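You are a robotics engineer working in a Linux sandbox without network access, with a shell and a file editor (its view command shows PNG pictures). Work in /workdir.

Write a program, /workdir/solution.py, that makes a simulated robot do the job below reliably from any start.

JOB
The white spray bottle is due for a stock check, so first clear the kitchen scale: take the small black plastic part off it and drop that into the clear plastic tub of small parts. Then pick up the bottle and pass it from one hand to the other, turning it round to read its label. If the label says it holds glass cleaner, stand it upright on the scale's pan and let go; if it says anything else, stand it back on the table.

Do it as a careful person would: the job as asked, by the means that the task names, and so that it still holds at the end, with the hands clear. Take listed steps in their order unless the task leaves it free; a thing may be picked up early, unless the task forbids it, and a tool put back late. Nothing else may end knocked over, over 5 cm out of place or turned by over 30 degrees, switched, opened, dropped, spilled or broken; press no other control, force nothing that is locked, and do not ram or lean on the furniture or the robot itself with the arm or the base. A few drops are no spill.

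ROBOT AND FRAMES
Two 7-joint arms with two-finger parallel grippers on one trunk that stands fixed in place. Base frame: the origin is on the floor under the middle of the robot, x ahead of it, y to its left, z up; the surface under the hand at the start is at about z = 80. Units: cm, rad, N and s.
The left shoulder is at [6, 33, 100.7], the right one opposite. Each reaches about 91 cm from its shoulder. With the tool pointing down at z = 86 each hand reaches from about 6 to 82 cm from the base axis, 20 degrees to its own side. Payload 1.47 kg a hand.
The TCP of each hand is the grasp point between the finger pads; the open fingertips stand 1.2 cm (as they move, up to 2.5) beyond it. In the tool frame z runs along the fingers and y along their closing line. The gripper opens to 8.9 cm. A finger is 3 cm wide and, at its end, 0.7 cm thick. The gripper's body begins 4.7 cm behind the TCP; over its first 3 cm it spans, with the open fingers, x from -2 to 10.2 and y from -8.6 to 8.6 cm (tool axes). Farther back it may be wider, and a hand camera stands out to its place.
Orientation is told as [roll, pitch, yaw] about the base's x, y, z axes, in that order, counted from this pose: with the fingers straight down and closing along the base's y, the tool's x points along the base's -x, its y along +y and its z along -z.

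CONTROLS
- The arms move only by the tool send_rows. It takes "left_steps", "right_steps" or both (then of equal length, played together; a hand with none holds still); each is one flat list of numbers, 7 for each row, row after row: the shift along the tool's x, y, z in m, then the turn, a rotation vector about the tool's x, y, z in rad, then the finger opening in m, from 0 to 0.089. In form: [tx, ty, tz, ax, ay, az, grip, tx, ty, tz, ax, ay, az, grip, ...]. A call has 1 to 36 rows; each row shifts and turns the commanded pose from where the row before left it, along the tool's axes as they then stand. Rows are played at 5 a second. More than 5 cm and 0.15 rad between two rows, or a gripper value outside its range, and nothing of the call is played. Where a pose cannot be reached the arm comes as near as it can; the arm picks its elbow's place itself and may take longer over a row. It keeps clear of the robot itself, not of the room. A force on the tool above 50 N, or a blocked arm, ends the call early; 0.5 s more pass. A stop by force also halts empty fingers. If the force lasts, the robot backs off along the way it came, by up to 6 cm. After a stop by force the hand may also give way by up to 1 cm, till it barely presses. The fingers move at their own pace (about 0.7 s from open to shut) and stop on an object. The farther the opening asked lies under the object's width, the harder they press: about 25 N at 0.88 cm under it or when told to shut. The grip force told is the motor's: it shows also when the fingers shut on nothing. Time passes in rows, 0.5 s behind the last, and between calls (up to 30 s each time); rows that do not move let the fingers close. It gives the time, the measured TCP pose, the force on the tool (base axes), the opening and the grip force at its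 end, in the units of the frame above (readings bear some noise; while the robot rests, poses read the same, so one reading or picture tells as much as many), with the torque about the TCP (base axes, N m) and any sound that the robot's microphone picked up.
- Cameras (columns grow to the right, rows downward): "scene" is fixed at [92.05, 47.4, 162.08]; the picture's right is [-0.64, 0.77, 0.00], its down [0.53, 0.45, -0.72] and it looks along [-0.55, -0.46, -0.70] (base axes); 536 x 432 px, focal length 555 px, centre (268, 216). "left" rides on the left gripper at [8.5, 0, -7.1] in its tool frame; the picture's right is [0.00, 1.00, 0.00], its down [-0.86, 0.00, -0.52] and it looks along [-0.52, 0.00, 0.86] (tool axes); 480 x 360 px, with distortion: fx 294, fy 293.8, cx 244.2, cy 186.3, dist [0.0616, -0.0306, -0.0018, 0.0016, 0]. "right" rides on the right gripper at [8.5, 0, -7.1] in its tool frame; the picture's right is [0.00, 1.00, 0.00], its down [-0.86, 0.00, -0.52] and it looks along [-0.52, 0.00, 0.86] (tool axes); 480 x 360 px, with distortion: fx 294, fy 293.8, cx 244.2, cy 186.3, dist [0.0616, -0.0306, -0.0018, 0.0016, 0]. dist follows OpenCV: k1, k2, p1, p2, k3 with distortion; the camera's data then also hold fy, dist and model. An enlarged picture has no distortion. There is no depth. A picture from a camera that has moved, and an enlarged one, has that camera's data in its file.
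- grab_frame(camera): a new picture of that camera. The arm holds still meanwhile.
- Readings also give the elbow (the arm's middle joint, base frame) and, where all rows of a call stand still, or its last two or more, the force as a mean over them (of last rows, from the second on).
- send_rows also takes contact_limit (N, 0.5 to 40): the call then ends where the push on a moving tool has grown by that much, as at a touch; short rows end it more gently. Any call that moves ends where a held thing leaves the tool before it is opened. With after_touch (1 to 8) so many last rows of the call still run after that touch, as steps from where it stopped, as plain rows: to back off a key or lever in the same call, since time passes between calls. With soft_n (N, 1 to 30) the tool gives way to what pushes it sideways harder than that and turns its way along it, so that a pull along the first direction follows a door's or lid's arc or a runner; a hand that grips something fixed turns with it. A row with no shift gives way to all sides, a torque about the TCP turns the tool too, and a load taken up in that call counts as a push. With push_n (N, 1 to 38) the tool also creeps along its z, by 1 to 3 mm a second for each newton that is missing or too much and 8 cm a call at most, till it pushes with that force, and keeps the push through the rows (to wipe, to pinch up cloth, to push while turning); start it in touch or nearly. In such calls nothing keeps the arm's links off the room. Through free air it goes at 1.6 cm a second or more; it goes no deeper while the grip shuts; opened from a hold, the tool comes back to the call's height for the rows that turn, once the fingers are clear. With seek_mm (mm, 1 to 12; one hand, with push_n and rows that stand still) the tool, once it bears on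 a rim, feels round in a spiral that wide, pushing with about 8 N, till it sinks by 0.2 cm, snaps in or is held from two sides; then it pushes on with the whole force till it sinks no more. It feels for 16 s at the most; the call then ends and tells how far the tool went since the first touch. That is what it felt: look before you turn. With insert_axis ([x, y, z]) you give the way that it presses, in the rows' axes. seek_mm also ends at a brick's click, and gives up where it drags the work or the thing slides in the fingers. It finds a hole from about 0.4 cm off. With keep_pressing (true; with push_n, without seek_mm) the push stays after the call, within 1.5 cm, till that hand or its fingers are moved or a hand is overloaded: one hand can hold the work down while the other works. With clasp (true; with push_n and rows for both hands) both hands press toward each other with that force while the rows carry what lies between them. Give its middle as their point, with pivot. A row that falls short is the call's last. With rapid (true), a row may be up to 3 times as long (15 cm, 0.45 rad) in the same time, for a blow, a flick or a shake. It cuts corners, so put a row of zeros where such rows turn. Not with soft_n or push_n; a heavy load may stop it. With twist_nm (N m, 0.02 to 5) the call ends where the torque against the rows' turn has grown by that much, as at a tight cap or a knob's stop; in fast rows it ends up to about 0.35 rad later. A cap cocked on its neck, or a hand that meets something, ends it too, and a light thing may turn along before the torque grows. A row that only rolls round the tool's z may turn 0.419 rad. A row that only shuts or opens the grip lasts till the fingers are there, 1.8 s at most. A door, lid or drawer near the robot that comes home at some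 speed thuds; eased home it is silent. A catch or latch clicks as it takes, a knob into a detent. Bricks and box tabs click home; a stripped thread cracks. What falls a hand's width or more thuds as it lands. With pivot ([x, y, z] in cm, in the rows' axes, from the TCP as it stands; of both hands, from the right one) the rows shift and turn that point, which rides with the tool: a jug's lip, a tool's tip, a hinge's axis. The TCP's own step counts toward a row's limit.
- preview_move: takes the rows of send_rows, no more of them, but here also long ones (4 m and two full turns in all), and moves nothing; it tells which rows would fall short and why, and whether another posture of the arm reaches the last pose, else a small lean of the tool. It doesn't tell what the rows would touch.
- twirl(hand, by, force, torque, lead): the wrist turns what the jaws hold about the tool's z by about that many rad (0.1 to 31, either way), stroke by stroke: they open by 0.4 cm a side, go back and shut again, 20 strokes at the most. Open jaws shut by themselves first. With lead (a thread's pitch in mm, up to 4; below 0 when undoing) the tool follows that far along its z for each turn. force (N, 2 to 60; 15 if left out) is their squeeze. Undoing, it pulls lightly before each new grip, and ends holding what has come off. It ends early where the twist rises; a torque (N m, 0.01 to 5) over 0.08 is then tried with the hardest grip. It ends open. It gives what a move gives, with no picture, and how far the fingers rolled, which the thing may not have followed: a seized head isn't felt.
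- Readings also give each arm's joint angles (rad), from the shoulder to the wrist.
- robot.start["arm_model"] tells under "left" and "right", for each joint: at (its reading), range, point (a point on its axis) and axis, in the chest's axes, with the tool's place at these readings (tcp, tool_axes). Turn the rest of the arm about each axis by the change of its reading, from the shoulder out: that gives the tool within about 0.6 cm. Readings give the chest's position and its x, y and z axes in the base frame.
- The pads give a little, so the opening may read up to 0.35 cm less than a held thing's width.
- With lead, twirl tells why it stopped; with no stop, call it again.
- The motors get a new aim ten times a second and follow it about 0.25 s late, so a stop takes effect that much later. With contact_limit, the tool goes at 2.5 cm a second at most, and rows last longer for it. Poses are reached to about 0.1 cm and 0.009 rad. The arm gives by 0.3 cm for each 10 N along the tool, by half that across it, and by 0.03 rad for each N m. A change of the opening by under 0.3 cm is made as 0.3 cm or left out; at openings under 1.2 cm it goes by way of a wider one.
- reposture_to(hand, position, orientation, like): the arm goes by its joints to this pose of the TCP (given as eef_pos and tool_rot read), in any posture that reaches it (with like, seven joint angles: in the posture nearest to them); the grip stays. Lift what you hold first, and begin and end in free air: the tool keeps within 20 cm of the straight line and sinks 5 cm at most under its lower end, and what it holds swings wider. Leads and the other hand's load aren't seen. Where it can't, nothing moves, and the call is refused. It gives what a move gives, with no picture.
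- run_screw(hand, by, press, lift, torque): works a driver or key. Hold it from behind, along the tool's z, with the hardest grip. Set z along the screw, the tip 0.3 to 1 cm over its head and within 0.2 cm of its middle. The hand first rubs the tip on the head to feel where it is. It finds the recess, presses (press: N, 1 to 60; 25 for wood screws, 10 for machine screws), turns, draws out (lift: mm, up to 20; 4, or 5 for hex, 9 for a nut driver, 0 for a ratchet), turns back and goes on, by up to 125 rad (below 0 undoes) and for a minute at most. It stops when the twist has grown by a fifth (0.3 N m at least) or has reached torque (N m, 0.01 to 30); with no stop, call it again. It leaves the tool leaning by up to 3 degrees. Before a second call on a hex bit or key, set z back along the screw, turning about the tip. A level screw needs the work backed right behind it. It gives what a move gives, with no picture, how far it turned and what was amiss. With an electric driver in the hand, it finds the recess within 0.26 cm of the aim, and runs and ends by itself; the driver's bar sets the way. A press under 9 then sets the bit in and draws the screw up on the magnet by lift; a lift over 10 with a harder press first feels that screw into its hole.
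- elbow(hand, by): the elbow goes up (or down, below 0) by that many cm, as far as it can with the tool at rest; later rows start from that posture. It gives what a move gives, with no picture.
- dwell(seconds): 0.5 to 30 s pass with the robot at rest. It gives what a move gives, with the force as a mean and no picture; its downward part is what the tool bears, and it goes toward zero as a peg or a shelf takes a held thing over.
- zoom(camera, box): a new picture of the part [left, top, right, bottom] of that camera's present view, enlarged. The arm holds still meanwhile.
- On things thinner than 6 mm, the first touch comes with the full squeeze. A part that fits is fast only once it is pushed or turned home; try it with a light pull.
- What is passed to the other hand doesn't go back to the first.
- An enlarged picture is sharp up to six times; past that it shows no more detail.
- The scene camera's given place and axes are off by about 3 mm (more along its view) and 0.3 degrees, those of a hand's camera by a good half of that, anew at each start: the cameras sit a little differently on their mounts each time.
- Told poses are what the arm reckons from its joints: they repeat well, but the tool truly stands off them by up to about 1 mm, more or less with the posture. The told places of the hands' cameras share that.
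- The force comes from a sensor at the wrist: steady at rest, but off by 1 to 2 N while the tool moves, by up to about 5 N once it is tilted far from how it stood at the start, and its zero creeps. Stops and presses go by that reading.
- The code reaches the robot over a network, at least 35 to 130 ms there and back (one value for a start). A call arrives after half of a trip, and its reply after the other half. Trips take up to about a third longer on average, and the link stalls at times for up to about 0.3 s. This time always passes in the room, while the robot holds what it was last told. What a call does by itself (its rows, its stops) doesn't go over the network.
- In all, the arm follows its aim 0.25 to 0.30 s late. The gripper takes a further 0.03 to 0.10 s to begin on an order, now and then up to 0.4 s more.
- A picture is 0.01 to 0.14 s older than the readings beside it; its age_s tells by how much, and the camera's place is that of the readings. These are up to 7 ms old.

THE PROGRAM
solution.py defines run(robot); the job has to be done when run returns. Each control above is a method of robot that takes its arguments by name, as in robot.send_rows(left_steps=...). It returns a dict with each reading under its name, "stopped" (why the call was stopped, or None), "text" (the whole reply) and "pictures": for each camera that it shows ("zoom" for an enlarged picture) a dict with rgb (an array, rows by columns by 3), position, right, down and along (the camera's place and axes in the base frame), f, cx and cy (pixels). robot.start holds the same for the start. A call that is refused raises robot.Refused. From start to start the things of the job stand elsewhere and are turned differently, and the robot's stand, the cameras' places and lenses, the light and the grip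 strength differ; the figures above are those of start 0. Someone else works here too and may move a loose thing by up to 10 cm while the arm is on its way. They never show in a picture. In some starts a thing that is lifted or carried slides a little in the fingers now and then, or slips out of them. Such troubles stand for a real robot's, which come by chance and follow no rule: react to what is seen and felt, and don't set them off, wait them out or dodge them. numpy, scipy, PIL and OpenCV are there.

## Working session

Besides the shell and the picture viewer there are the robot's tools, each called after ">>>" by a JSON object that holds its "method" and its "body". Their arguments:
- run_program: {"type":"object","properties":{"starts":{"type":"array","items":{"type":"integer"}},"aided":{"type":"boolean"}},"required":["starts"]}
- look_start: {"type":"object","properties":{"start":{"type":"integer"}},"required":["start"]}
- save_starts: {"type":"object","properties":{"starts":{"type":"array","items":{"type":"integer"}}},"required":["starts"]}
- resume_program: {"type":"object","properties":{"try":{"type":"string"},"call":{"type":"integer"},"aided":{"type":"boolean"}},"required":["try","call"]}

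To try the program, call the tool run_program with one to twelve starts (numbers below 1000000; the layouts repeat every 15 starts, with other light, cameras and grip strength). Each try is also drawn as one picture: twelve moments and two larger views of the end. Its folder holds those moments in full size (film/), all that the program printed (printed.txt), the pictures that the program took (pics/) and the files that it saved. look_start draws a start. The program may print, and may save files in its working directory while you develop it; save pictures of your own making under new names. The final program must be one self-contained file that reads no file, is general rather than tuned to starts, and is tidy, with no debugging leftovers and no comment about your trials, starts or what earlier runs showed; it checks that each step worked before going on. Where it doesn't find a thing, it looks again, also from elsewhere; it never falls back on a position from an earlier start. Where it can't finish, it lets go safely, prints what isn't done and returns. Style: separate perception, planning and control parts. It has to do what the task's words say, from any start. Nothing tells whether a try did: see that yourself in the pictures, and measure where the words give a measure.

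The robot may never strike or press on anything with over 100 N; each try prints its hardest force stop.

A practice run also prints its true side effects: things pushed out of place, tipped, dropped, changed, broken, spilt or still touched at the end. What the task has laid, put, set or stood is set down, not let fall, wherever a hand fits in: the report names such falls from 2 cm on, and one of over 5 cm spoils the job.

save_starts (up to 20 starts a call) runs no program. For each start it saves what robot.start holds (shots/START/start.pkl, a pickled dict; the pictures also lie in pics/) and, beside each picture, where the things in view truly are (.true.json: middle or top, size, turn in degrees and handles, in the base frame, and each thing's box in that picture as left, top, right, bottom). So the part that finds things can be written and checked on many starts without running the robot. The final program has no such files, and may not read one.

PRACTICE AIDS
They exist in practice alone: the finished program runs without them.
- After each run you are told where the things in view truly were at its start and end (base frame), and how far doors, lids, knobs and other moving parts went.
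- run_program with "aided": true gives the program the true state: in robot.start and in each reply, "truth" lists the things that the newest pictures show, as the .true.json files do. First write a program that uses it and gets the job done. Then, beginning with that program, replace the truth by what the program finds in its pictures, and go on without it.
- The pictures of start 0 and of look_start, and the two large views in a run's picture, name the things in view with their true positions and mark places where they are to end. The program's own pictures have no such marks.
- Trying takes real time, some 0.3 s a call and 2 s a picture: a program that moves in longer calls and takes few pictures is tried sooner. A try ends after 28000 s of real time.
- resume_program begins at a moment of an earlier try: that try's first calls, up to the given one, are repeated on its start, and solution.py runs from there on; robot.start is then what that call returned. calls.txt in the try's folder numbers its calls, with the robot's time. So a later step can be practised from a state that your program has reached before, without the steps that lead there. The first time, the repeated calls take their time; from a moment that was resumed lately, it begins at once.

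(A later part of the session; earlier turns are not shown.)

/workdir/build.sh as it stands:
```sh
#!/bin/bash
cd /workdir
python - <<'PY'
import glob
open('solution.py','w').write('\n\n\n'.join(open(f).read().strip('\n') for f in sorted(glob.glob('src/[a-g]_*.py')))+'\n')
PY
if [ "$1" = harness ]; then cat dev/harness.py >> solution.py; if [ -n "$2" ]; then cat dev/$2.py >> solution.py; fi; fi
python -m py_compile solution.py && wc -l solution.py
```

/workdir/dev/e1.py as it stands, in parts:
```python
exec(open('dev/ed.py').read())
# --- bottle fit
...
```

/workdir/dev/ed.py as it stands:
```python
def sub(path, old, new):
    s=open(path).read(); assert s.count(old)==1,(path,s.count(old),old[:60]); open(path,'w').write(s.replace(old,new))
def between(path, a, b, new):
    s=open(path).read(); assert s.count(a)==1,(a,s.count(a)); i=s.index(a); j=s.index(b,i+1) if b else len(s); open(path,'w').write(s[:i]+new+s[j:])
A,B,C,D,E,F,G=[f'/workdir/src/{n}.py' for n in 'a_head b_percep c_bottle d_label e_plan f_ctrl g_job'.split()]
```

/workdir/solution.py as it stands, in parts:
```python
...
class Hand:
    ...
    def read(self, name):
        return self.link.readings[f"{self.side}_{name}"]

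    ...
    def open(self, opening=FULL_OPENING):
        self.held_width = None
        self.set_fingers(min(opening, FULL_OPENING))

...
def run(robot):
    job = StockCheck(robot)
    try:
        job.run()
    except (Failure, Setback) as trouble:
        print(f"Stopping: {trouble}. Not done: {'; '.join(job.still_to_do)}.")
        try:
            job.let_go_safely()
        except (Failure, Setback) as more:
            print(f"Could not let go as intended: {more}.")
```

```bash
cd /workdir && python - <<'EOF'
exec(open('dev/ed.py').read())
sub(G,'''    except (Failure, Setback) as trouble:
''','''    except Exception as trouble:    # whatever it is, what is held has to be put down
''')
EOF
./build.sh; diff /tmp/final_v1.py solution.py; awk 'length>120' solution.py; cp solution.py /tmp/final_v2.py
```

```text
2030 solution.py
1766c1766,1767
<         """Measure the resting bottle anew; gives whether it is where it was."""
---
>         """Measure the resting bottle anew; gives whether it is where it was. A shift along
>         the nozzle counts for less: it is seen less sharply, and the grips are less upset by it."""
1775,1776c1776,1777
<         return np.linalg.norm(change.place(COLLAR) - COLLAR) < tolerance and \
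<             np.linalg.norm(turn_vector(change.axes)) < 0.2 * tolerance
---
>         shift = np.linalg.norm((change.place(COLLAR) - COLLAR) * (0.55, 1.0, 1.0))
>         return shift < tolerance and np.linalg.norm(turn_vector(change.axes)) < 0.2 * tolerance
2024c2025
<     except (Failure, Setback) as trouble:
---
>     except Exception as trouble:    # whatever it is, what is held has to be put down
```

>>> {"method": "run_program", "body": {"starts": [2000,2001,2002,2003,2004,2005,2006,2007]}}

```text
start 2000: the program ran to its end; ended at 164 s after 86 calls; force stops 0; side effects: none; picture: runs/032_start2000/film.png
truly, at the start (base frame, cm): swivel housing middle [52.4, -14.2, 82.9], turned -62.0 degrees; plastic tub middle [79.2, 2.3, 82.4], turned -137.0 degrees; spray bottle middle [45.8, 19.4, 93.5], turned -91.0 degrees; kitchen scale pan top [54.8, -15.0, 81.8], turned -90.0 degrees; spray bottle trigger middle [45.9, 23.1, 102.5], turned to -0.0 degrees (shut 0.0, open 20.0); kitchen scale tare button middle [44.4, -20.5, 81.9], slid to -0.0 (shut 0.0, open 0.2); kitchen scale middle [53.0, -15.0, 80.9], turned -90.0 degrees; rechargeable battery middle [65.8, 22.6, 82.8], turned -15.0 degrees; rechargeable battery middle [66.0, 24.8, 82.8], turned -38.0 degrees; rechargeable battery middle [66.1, 26.9, 82.8], turned -61.0 degrees; rechargeable battery middle [66.3, 29.1, 82.8], turned -84.0 degrees; repair form pad middle [67.9, 12.6, 80.3], turned -97.0 degrees; rechargeable battery middle [66.4, 31.2, 82.8], turned -107.0 degrees; battery rack middle [66.2, 28.0, 80.8], turned -94.0 degrees
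truly, at the end (base frame, cm): swivel housing middle [80.8, 3.6, 81.5], turned -63.0 degrees; plastic tub middle [79.2, 2.3, 82.4], turned -137.0 degrees; spray bottle middle [54.7, -14.8, 95.3], turned -90.0 degrees; kitchen scale pan top [54.8, -15.0, 81.8], turned -90.0 degrees; terminal block middle [67.5, -34.0, 81.3], turned -97.0 degrees; kitchen scale tare button middle [44.4, -20.5, 81.9], slid to -0.0 (shut 0.0, open 0.2); cleaning brush middle [66.5, -48.0, 81.7], turned -78.0 degrees; kitchen scale middle [53.0, -15.0, 80.9], turned -90.0 degrees; radio board middle [68.5, -21.5, 80.9], turned -114.0 degrees; spray bottle trigger middle [54.7, -11.1, 104.3], turned to -0.0 degrees (shut 0.0, open 20.0); lid middle [76.0, -45.0, 84.7], turned -120.0 degrees; stripped cable end middle [78.1, -30.7, 82.0], turned -70.0 degrees; flux jar middle [76.0, -45.0, 82.5], turned -120.0 degrees; cable lug block middle [79.0, -33.0, 81.2], turned -70.0 degrees; lamp driver board middle [67.5, -11.0, 80.9], turned -71.0 degrees; sooted glass fuse middle [74.6, -15.8, 80.3], turned -55.0 degrees
truly, parts that move: spray bottle trigger turns from 0 (shut) to 20 (open) degrees: -0 at the start, -0 to -0 on the way, -0 at the end; kitchen scale tare button slides from 0 (shut) to 2 (open) mm: -0 at the start, -0 to -0 on the way, -0 at the end; slotted terminal screw turns from 0 (shut) to 340 (open) degrees: 0 at the start, 0 to 0 on the way, 0 at the end; cross-head terminal screw turns from 0 (shut) to 340 (open) degrees: 0 at the start, 0 to 0 on the way, 0 at the end; bit case lid turns from 0 (shut) to 150 (open) degrees: -0 at the start, -0 to -0 on the way, -0 at the end; pouch zip slides from 0 (shut) to 110 (open) mm: 0 at the start, 0 to 0 on the way, 0 at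 the end
The black part is in the tub.
Setback: the left hand bears no load.
The bottle is passed over. Its label says GLASS CLEANER.
The bottle stands on the scale.

start 2001: the program ran to its end; ended at 147 s after 72 calls; force stops 0; side effects: none; picture: runs/032_start2001/film.png
truly, at the start (base frame, cm): swivel housing middle [43.5, -22.0, 82.9], turned -80.0 degrees; plastic tub middle [74.2, 2.3, 82.4], turned -137.0 degrees; spray bottle middle [42.7, 32.6, 93.5], turned 87.0 degrees; kitchen scale pan top [49.8, -15.0, 81.8], turned -90.0 degrees; spray bottle trigger middle [42.5, 29.0, 102.5], turned to -0.0 degrees (shut 0.0, open 20.0); slotted terminal screw middle [62.7, -32.4, 82.8], turned to 0.0 degrees (shut 0.0, open 340.0); cross-head terminal screw middle [62.3, -35.6, 82.8], turned to 0.0 degrees (shut 0.0, open 340.0); terminal block middle [62.5, -34.0, 81.3], turned -97.0 degrees; lid middle [71.0, -45.0, 84.7], turned -120.0 degrees; cleaning brush middle [61.5, -48.0, 81.7], turned -78.0 degrees; radio board middle [63.5, -21.5, 80.9], turned -114.0 degrees; stripped cable end middle [73.1, -30.7, 82.0], turned -70.0 degrees; flux jar middle [71.0, -45.0, 82.5], turned -120.0 degrees; kitchen scale tare button middle [39.4, -20.5, 81.9], slid to -0.0 (shut 0.0, open 0.2); kitchen scale middle [48.0, -15.0, 80.9], turned -90.0 degrees; cable lug block middle [74.0, -33.0, 81.2], turned -70.0 degrees
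truly, at the end (base frame, cm): swivel housing middle [75.6, 4.0, 81.5], turned -56.0 degrees; plastic tub middle [74.2, 2.4, 82.4], turned -137.0 degrees; spray bottle middle [49.1, -14.8, 95.3], turned -90.0 degrees; kitchen scale pan top [49.8, -15.0, 81.8], turned -90.0 degrees; terminal block middle [62.5, -34.0, 81.3], turned -97.0 degrees; kitchen scale tare button middle [39.4, -20.5, 81.9], slid to -0.0 (shut 0.0, open 0.2); kitchen scale middle [48.0, -15.0, 80.9], turned -90.0 degrees; cleaning brush middle [61.5, -48.0, 81.7], turned -78.0 degrees; radio board middle [63.5, -21.5, 80.9], turned -114.0 degrees; spray bottle trigger middle [49.2, -11.1, 104.3], turned to -0.0 degrees (shut 0.0, open 20.0); lid middle [71.0, -45.0, 84.7], turned -120.0 degrees; stripped cable end middle [73.1, -30.7, 82.0], turned -70.0 degrees; flux jar middle [71.0, -45.0, 82.5], turned -120.0 degrees; cable lug block middle [74.0, -33.0, 81.2], turned -70.0 degrees; lamp driver board middle [62.5, -11.0, 80.9], turned -71.0 degrees; sooted glass fuse middle [69.6, -15.8, 80.3], turned -55.0 degrees
truly, parts that move: spray bottle trigger turns from 0 (shut) to 20 (open) degrees: -0 at the start, -0 to -0 on the way, -0 at the end; slotted terminal screw turns from 0 (shut) to 340 (open) degrees: 0 at the start, 0 to 0 on the way, 0 at the end; cross-head terminal screw turns from 0 (shut) to 340 (open) degrees: 0 at the start, 0 to 0 on the way, 0 at the end; kitchen scale tare button slides from 0 (shut) to 2 (open) mm: -0 at the start, -0 to -0 on the way, -0 at the end; bit case lid turns from 0 (shut) to 150 (open) degrees: -0 at the start, -0 to -0 on the way, -0 at the end
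The black part is in the tub.
The bottle is passed over. Its label says GLASS CLEANER.
The bottle stands on the scale.

start 2002: the program ran to its end; ended at 146 s after 81 calls; force stops 0; side effects: none; picture: runs/032_start2002/film.png
truly, at the start (base frame, cm): swivel housing middle [40.0, -14.1, 82.9], turned 13.0 degrees; plastic tub middle [69.2, 2.3, 82.4], turned -137.0 degrees; spray bottle middle [34.9, 11.8, 93.5], turned -84.0 degrees; kitchen scale pan top [44.8, -15.0, 81.8], turned -90.0 degrees; spray bottle trigger middle [34.5, 15.5, 102.5], turned to -0.0 degrees (shut 0.0, open 20.0); kitchen scale tare button middle [34.4, -20.5, 81.9], slid to -0.0 (shut 0.0, open 0.2); kitchen scale middle [43.0, -15.0, 80.9], turned -90.0 degrees; slotted terminal screw middle [57.7, -32.4, 82.8], turned to 0.0 degrees (shut 0.0, open 340.0); cross-head terminal screw middle [57.3, -35.6, 82.8], turned to 0.0 degrees (shut 0.0, open 340.0); terminal block middle [57.5, -34.0, 81.3], turned -97.0 degrees; radio board middle [58.5, -21.5, 80.9], turned -114.0 degrees; lamp driver board middle [57.5, -11.0, 80.9], turned -71.0 degrees; rechargeable battery middle [55.8, 22.6, 82.8], turned -15.0 degrees; cleaning brush middle [56.5, -48.0, 81.7], turned -78.0 degrees; stripped cable end middle [68.1, -30.7, 82.0], turned -70.0 degrees; rechargeable battery middle [56.0, 24.8, 82.8], turned -38.0 degrees
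truly, at the end (base frame, cm): swivel housing middle [71.2, 3.4, 81.5], turned 23.0 degrees; plastic tub middle [69.2, 2.3, 82.4], turned -137.0 degrees; spray bottle middle [44.5, -15.9, 95.3], turned -93.0 degrees; kitchen scale pan top [44.8, -15.0, 81.8], turned -90.0 degrees; terminal block middle [57.5, -34.0, 81.3], turned -97.0 degrees; kitchen scale tare button middle [34.4, -20.5, 81.9], slid to -0.0 (shut 0.0, open 0.2); cleaning brush middle [56.5, -48.0, 81.7], turned -78.0 degrees; spray bottle trigger middle [44.7, -12.3, 104.3], turned to -0.0 degrees (shut 0.0, open 20.0); kitchen scale middle [43.0, -15.0, 80.9], turned -90.0 degrees; radio board middle [58.5, -21.5, 80.9], turned -114.0 degrees; lid middle [66.0, -45.0, 84.7], turned -120.0 degrees; flux jar middle [66.0, -45.0, 82.5], turned -120.0 degrees; stripped cable end middle [68.1, -30.7, 82.0], turned -70.0 degrees; cable lug block middle [69.0, -33.0, 81.2], turned -70.0 degrees; lamp driver board middle [57.5, -11.0, 80.9], turned -71.0 degrees; sooted glass fuse middle [64.6, -15.8, 80.3], turned -55.0 degrees
truly, parts that move: spray bottle trigger turns from 0 (shut) to 20 (open) degrees: -0 at the start, -0 to -0 on the way, -0 at the end; kitchen scale tare button slides from 0 (shut) to 2 (open) mm: -0 at the start, -0 to -0 on the way, -0 at the end; slotted terminal screw turns from 0 (shut) to 340 (open) degrees: 0 at the start, 0 to 0 on the way, 0 at the end; cross-head terminal screw turns from 0 (shut) to 340 (open) degrees: 0 at the start, 0 to 0 on the way, 0 at the end; pouch zip slides from 0 (shut) to 110 (open) mm: 0 at the start, 0 to 0 on the way, 0 at the end; bit case lid turns from 0 (shut) to 150 (open) degrees: -0 at the start, -0 to -0 on the way, -0 at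 the end
The black part is in the tub.
The bottle is passed over. Its label says GLASS CLEANER.
The bottle stands on the scale.

start 2003: the program ran to its end; ended at 139 s after 72 calls; force stops 0; side effects: none; picture: runs/032_start2003/film.png
truly, at the start (base frame, cm): swivel housing middle [52.5, -16.0, 82.9], turned -179.0 degrees; plastic tub middle [79.2, 2.3, 82.4], turned -137.0 degrees; spray bottle middle [51.0, 29.2, 93.5], turned -128.0 degrees; kitchen scale pan top [54.8, -15.0, 81.8], turned -90.0 degrees; spray bottle trigger middle [53.2, 32.1, 102.5], turned to -0.0 degrees (shut 0.0, open 20.0); kitchen scale tare button middle [44.4, -20.5, 81.9], slid to -0.0 (shut 0.0, open 0.2); rechargeable battery middle [65.8, 22.6, 82.8], turned -15.0 degrees; rechargeable battery middle [66.0, 24.8, 82.8], turned -38.0 degrees; rechargeable battery middle [66.1, 26.9, 82.8], turned -61.0 degrees; kitchen scale middle [53.0, -15.0, 80.9], turned -90.0 degrees; rechargeable battery middle [66.3, 29.1, 82.8], turned -84.0 degrees; rechargeable battery middle [66.4, 31.2, 82.8], turned -107.0 degrees; battery rack middle [66.2, 28.0, 80.8], turned -94.0 degrees; rechargeable battery middle [66.6, 33.3, 82.8], turned -130.0 degrees; repair form pad middle [67.9, 12.6, 80.3], turned -97.0 degrees; sponge middle [66.2, 43.0, 81.6]
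truly, at the end (base frame, cm): swivel housing middle [80.7, 2.9, 81.5], turned -166.0 degrees; plastic tub middle [79.2, 2.3, 82.4], turned -137.0 degrees; spray bottle middle [54.5, -14.7, 95.3], turned -91.0 degrees; kitchen scale pan top [54.8, -15.0, 81.8], turned -90.0 degrees; terminal block middle [67.5, -34.0, 81.3], turned -97.0 degrees; kitchen scale tare button middle [44.4, -20.5, 81.9], slid to -0.0 (shut 0.0, open 0.2); kitchen scale middle [53.0, -15.0, 80.9], turned -90.0 degrees; radio board middle [68.5, -21.5, 80.9], turned -114.0 degrees; cleaning brush middle [66.5, -48.0, 81.7], turned -78.0 degrees; spray bottle trigger middle [54.5, -11.0, 104.3], turned to -0.0 degrees (shut 0.0, open 20.0); lid middle [76.0, -45.0, 84.7], turned -120.0 degrees; stripped cable end middle [78.1, -30.7, 82.0], turned -70.0 degrees; flux jar middle [76.0, -45.0, 82.5], turned -120.0 degrees; cable lug block middle [79.0, -33.0, 81.2], turned -70.0 degrees; lamp driver board middle [67.5, -11.0, 80.9], turned -71.0 degrees; sooted glass fuse middle [74.6, -15.8, 80.3], turned -55.0 degrees
truly, parts that move: spray bottle trigger turns from 0 (shut) to 20 (open) degrees: -0 at the start, -0 to -0 on the way, -0 at the end; kitchen scale tare button slides from 0 (shut) to 2 (open) mm: -0 at the start, -0 to -0 on the way, -0 at the end; slotted terminal screw turns from 0 (shut) to 340 (open) degrees: 0 at the start, 0 to 0 on the way, 0 at the end; cross-head terminal screw turns from 0 (shut) to 340 (open) degrees: 0 at the start, 0 to 0 on the way, 0 at the end; bit case lid turns from 0 (shut) to 150 (open) degrees: -0 at the start, -0 to -0 on the way, -0 at the end; bit case latch turns from 0 (shut) to 75 (open) degrees: 0 at the start, 0 to 0 on the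 way, 0 at the end; pouch zip slides from 0 (shut) to 110 (open) mm: 0 at the start, 0 to 0 on the way, 0 at the end
The black part is in the tub.
The bottle is passed over. Its label says GLASS CLEANER.
The bottle stands on the scale.

start 2004: the program ran to its end; ended at 137 s after 72 calls; force stops 0; side effects: none; picture: runs/032_start2004/film.png
truly, at the start (base frame, cm): swivel housing middle [54.7, -24.4, 82.9], turned -87.0 degrees; plastic tub middle [74.2, -2.7, 82.4], turned -137.0 degrees; spray bottle middle [37.0, 12.1, 93.5], turned -48.0 degrees; kitchen scale pan top [49.8, -20.0, 81.8], turned -90.0 degrees; spray bottle trigger middle [34.6, 14.8, 102.5], turned to -0.0 degrees (shut 0.0, open 20.0); kitchen scale tare button middle [39.4, -25.5, 81.9], slid to -0.0 (shut 0.0, open 0.2); kitchen scale middle [48.0, -20.0, 80.9], turned -90.0 degrees; rechargeable battery middle [60.8, 17.6, 82.8], turned -15.0 degrees; rechargeable battery middle [61.0, 19.8, 82.8], turned -38.0 degrees; rechargeable battery middle [61.1, 21.9, 82.8], turned -61.0 degrees; rechargeable battery middle [61.3, 24.1, 82.8], turned -84.0 degrees; slotted terminal screw middle [62.7, -37.4, 82.8], turned to 0.0 degrees (shut 0.0, open 340.0); rechargeable battery middle [61.4, 26.2, 82.8], turned -107.0 degrees; radio board middle [63.5, -26.5, 80.9], turned -114.0 degrees; battery rack middle [61.2, 23.0, 80.8], turned -94.0 degrees; cross-head terminal screw middle [62.3, -40.6, 82.8], turned to 0.0 degrees (shut 0.0, open 340.0)
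truly, at the end (base frame, cm): swivel housing middle [75.8, -1.6, 81.5], turned -76.0 degrees; plastic tub middle [74.2, -2.7, 82.4], turned -137.0 degrees; spray bottle middle [49.7, -19.9, 95.3], turned -91.0 degrees; kitchen scale pan top [49.8, -20.0, 81.8], turned -90.0 degrees; terminal block middle [62.5, -39.0, 81.3], turned -97.0 degrees; kitchen scale tare button middle [39.4, -25.5, 81.9], slid to -0.0 (shut 0.0, open 0.2); cleaning brush middle [61.5, -53.0, 81.7], turned -78.0 degrees; kitchen scale middle [48.0, -20.0, 80.9], turned -90.0 degrees; radio board middle [63.5, -26.5, 80.9], turned -114.0 degrees; spray bottle trigger middle [49.8, -16.2, 104.3], turned to -0.0 degrees (shut 0.0, open 20.0); lid middle [71.0, -50.0, 84.7], turned -120.0 degrees; stripped cable end middle [73.1, -35.7, 82.0], turned -70.0 degrees; flux jar middle [71.0, -50.0, 82.5], turned -120.0 degrees; cable lug block middle [74.0, -38.0, 81.2], turned -70.0 degrees; lamp driver board middle [62.5, -16.0, 80.9], turned -71.0 degrees; sooted glass fuse middle [69.6, -20.8, 80.3], turned -55.0 degrees
truly, parts that move: spray bottle trigger turns from 0 (shut) to 20 (open) degrees: -0 at the start, -0 to -0 on the way, -0 at the end; kitchen scale tare button slides from 0 (shut) to 2 (open) mm: -0 at the start, -0 to -0 on the way, -0 at the end; slotted terminal screw turns from 0 (shut) to 340 (open) degrees: 0 at the start, 0 to 0 on the way, 0 at the end; cross-head terminal screw turns from 0 (shut) to 340 (open) degrees: 0 at the start, 0 to 0 on the way, 0 at the end; bit case lid turns from 0 (shut) to 150 (open) degrees: -0 at the start, -0 to -0 on the way, -0 at the end
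The black part is in the tub.
The bottle is passed over. Its label says GLASS CLEANER.
The bottle stands on the scale.

start 2005: the program ran to its end; ended at 155 s after 73 calls; force stops 0; side effects: none; picture: runs/032_start2005/film.png
truly, at the start (base frame, cm): swivel housing middle [44.2, -19.4, 82.9], turned -62.0 degrees; plastic tub middle [74.2, -2.7, 82.4], turned -137.0 degrees; spray bottle middle [47.0, 11.1, 93.5], turned 92.0 degrees; kitchen scale pan top [49.8, -20.0, 81.8], turned -90.0 degrees; spray bottle trigger middle [47.1, 7.5, 102.5], turned to -0.0 degrees (shut 0.0, open 20.0); kitchen scale tare button middle [39.4, -25.5, 81.9], slid to -0.0 (shut 0.0, open 0.2); kitchen scale middle [48.0, -20.0, 80.9], turned -90.0 degrees; rechargeable battery middle [60.8, 17.6, 82.8], turned -15.0 degrees; rechargeable battery middle [61.0, 19.8, 82.8], turned -38.0 degrees; rechargeable battery middle [61.1, 21.9, 82.8], turned -61.0 degrees; rechargeable battery middle [61.3, 24.1, 82.8], turned -84.0 degrees; repair form pad middle [62.9, 7.6, 80.3], turned -97.0 degrees; rechargeable battery middle [61.4, 26.2, 82.8], turned -107.0 degrees; battery rack middle [61.2, 23.0, 80.8], turned -94.0 degrees; rechargeable battery middle [61.6, 28.3, 82.8], turned -130.0 degrees; lamp driver board middle [62.5, -16.0, 80.9], turned -71.0 degrees
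truly, at the end (base frame, cm): swivel housing middle [75.8, -1.9, 81.5], turned -66.0 degrees; plastic tub middle [74.2, -2.7, 82.4], turned -137.0 degrees; spray bottle middle [49.6, -19.9, 95.3], turned -91.0 degrees; kitchen scale pan top [49.8, -20.0, 81.8], turned -90.0 degrees; terminal block middle [62.5, -39.0, 81.3], turned -97.0 degrees; kitchen scale tare button middle [39.4, -25.5, 81.9], slid to -0.0 (shut 0.0, open 0.2); cleaning brush middle [61.5, -53.0, 81.7], turned -78.0 degrees; kitchen scale middle [48.0, -20.0, 80.9], turned -90.0 degrees; radio board middle [63.5, -26.5, 80.9], turned -114.0 degrees; spray bottle trigger middle [49.7, -16.2, 104.3], turned to -0.0 degrees (shut 0.0, open 20.0); lid middle [71.0, -50.0, 84.7], turned -120.0 degrees; stripped cable end middle [73.1, -35.7, 82.0], turned -70.0 degrees; flux jar middle [71.0, -50.0, 82.5], turned -120.0 degrees; cable lug block middle [74.0, -38.0, 81.2], turned -70.0 degrees; lamp driver board middle [62.5, -16.0, 80.9], turned -71.0 degrees; sooted glass fuse middle [69.6, -20.8, 80.3], turned -55.0 degrees
truly, parts that move: spray bottle trigger turns from 0 (shut) to 20 (open) degrees: -0 at the start, -0 to -0 on the way, -0 at the end; kitchen scale tare button slides from 0 (shut) to 2 (open) mm: -0 at the start, -0 to -0 on the way, -0 at the end; slotted terminal screw turns from 0 (shut) to 340 (open) degrees: 0 at the start, 0 to 0 on the way, 0 at the end; cross-head terminal screw turns from 0 (shut) to 340 (open) degrees: 0 at the start, 0 to 0 on the way, 0 at the end; bit case lid turns from 0 (shut) to 150 (open) degrees: -0 at the start, -0 to -0 on the way, -0 at the end; pouch zip slides from 0 (shut) to 110 (open) mm: 0 at the start, 0 to 0 on the way, 0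 at the end; bit case latch turns from 0 (shut) to 75 (open) degrees: 0 at the start, 0 to 0 on the way, 0 at the end
The black part is in the tub.
The bottle is passed over. Its label says GLASS CLEANER.
The bottle stands on the scale.

start 2006: the program ran to its end; ended at 139 s after 71 calls; force stops 0; side effects: none; picture: runs/032_start2006/film.png
truly, at the start (base frame, cm): swivel housing middle [51.7, -25.2, 82.9], turned -56.0 degrees; plastic tub middle [74.2, -2.7, 82.4], turned -137.0 degrees; spray bottle middle [50.4, 8.6, 93.5], turned -28.0 degrees; kitchen scale pan top [49.8, -20.0, 81.8], turned -90.0 degrees; spray bottle trigger middle [47.1, 10.3, 102.5], turned to -0.0 degrees (shut 0.0, open 20.0); kitchen scale tare button middle [39.4, -25.5, 81.9], slid to -0.0 (shut 0.0, open 0.2); kitchen scale middle [48.0, -20.0, 80.9], turned -90.0 degrees; rechargeable battery middle [60.8, 17.6, 82.8], turned -15.0 degrees; rechargeable battery middle [61.0, 19.8, 82.8], turned -38.0 degrees; rechargeable battery middle [61.1, 21.9, 82.8], turned -61.0 degrees; repair form pad middle [62.9, 7.6, 80.3], turned -97.0 degrees; rechargeable battery middle [61.3, 24.1, 82.8], turned -84.0 degrees; rechargeable battery middle [61.4, 26.2, 82.8], turned -107.0 degrees; battery rack middle [61.2, 23.0, 80.8], turned -94.0 degrees; rechargeable battery middle [61.6, 28.3, 82.8], turned -130.0 degrees
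truly, at the end (base frame, cm): swivel housing middle [76.4, -2.1, 81.5], turned -67.0 degrees; plastic tub middle [74.2, -2.7, 82.4], turned -137.0 degrees; spray bottle middle [49.7, -19.9, 95.3], turned -90.0 degrees; kitchen scale pan top [49.8, -20.0, 81.8], turned -90.0 degrees; terminal block middle [62.5, -39.0, 81.3], turned -97.0 degrees; kitchen scale tare button middle [39.4, -25.5, 81.9], slid to -0.0 (shut 0.0, open 0.2); cleaning brush middle [61.5, -53.0, 81.7], turned -78.0 degrees; spray bottle trigger middle [49.7, -16.2, 104.3], turned to -0.0 degrees (shut 0.0, open 20.0); kitchen scale middle [48.0, -20.0, 80.9], turned -90.0 degrees; radio board middle [63.5, -26.5, 80.9], turned -114.0 degrees; lid middle [71.0, -50.0, 84.7], turned -120.0 degrees; stripped cable end middle [73.1, -35.7, 82.0], turned -70.0 degrees; flux jar middle [71.0, -50.0, 82.5], turned -120.0 degrees; cable lug block middle [74.0, -38.0, 81.2], turned -70.0 degrees; lamp driver board middle [62.5, -16.0, 80.9], turned -71.0 degrees; sooted glass fuse middle [69.6, -20.8, 80.3], turned -55.0 degrees
truly, parts that move: spray bottle trigger turns from 0 (shut) to 20 (open) degrees: -0 at the start, -0 to -0 on the way, -0 at the end; kitchen scale tare button slides from 0 (shut) to 2 (open) mm: -0 at the start, -0 to -0 on the way, -0 at the end; slotted terminal screw turns from 0 (shut) to 340 (open) degrees: 0 at the start, 0 to 0 on the way, 0 at the end; cross-head terminal screw turns from 0 (shut) to 340 (open) degrees: 0 at the start, 0 to 0 on the way, 0 at the end; bit case lid turns from 0 (shut) to 150 (open) degrees: -0 at the start, -0 to -0 on the way, -0 at the end
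The black part is in the tub.
The bottle is passed over. Its label says GLASS CLEANER.
The bottle stands on the scale.

start 2007: the program ran to its end; ended at 133 s after 70 calls; force stops 0; side effects: none; picture: runs/032_start2007/film.png
truly, at the start (base frame, cm): swivel housing middle [54.3, -19.6, 82.9], turned 91.0 degrees; plastic tub middle [74.2, -2.7, 82.4], turned -137.0 degrees; spray bottle middle [38.9, 1.6, 93.5], turned -152.0 degrees; kitchen scale pan top [49.8, -20.0, 81.8], turned -90.0 degrees; spray bottle trigger middle [42.2, 3.3, 102.5], turned to -0.0 degrees (shut 0.0, open 20.0); kitchen scale tare button middle [39.4, -25.5, 81.9], slid to -0.0 (shut 0.0, open 0.2); kitchen scale middle [48.0, -20.0, 80.9], turned -90.0 degrees; rechargeable battery middle [60.8, 17.6, 82.8], turned -15.0 degrees; rechargeable battery middle [61.0, 19.8, 82.8], turned -38.0 degrees; rechargeable battery middle [61.1, 21.9, 82.8], turned -61.0 degrees; rechargeable battery middle [61.3, 24.1, 82.8], turned -84.0 degrees; repair form pad middle [62.9, 7.6, 80.3], turned -97.0 degrees; rechargeable battery middle [61.4, 26.2, 82.8], turned -107.0 degrees; battery rack middle [61.2, 23.0, 80.8], turned -94.0 degrees; rechargeable battery middle [61.6, 28.3, 82.8], turned -130.0 degrees
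truly, at the end (base frame, cm): swivel housing middle [75.8, -1.7, 81.5], turned 94.0 degrees; plastic tub middle [74.2, -2.7, 82.4], turned -137.0 degrees; spray bottle middle [49.2, -19.9, 95.3], turned -90.0 degrees; kitchen scale pan top [49.8, -20.0, 81.8], turned -90.0 degrees; terminal block middle [62.5, -39.0, 81.3], turned -97.0 degrees; kitchen scale tare button middle [39.4, -25.5, 81.9], slid to -0.0 (shut 0.0, open 0.2); cleaning brush middle [61.5, -53.0, 81.7], turned -78.0 degrees; kitchen scale middle [48.0, -20.0, 80.9], turned -90.0 degrees; radio board middle [63.5, -26.5, 80.9], turned -114.0 degrees; spray bottle trigger middle [49.2, -16.2, 104.3], turned to -0.0 degrees (shut 0.0, open 20.0); lid middle [71.0, -50.0, 84.7], turned -120.0 degrees; stripped cable end middle [73.1, -35.7, 82.0], turned -70.0 degrees; flux jar middle [71.0, -50.0, 82.5], turned -120.0 degrees; cable lug block middle [74.0, -38.0, 81.2], turned -70.0 degrees; lamp driver board middle [62.5, -16.0, 80.9], turned -71.0 degrees; sooted glass fuse middle [69.6, -20.8, 80.3], turned -55.0 degrees
truly, parts that move: spray bottle trigger turns from 0 (shut) to 20 (open) degrees: -0 at the start, -0 to -0 on the way, -0 at the end; kitchen scale tare button slides from 0 (shut) to 2 (open) mm: -0 at the start, -0 to -0 on the way, -0 at the end; slotted terminal screw turns from 0 (shut) to 340 (open) degrees: 0 at the start, 0 to 0 on the way, 0 at the end; cross-head terminal screw turns from 0 (shut) to 340 (open) degrees: 0 at the start, 0 to 0 on the way, 0 at the end; pouch zip slides from 0 (shut) to 110 (open) mm: 0 at the start, 0 to 0 on the way, 0 at the end; bit case lid turns from 0 (shut) to 150 (open) degrees: -0 at the start, -0 to -0 on the way, -0 at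 the end; bit case latch turns from 0 (shut) to 75 (open) degrees: 0 at the start, 0 to 0 on the way, 0 at the end
The black part is in the tub.
The bottle is passed over. Its label says GLASS CLEANER.
The bottle stands on the scale.
```

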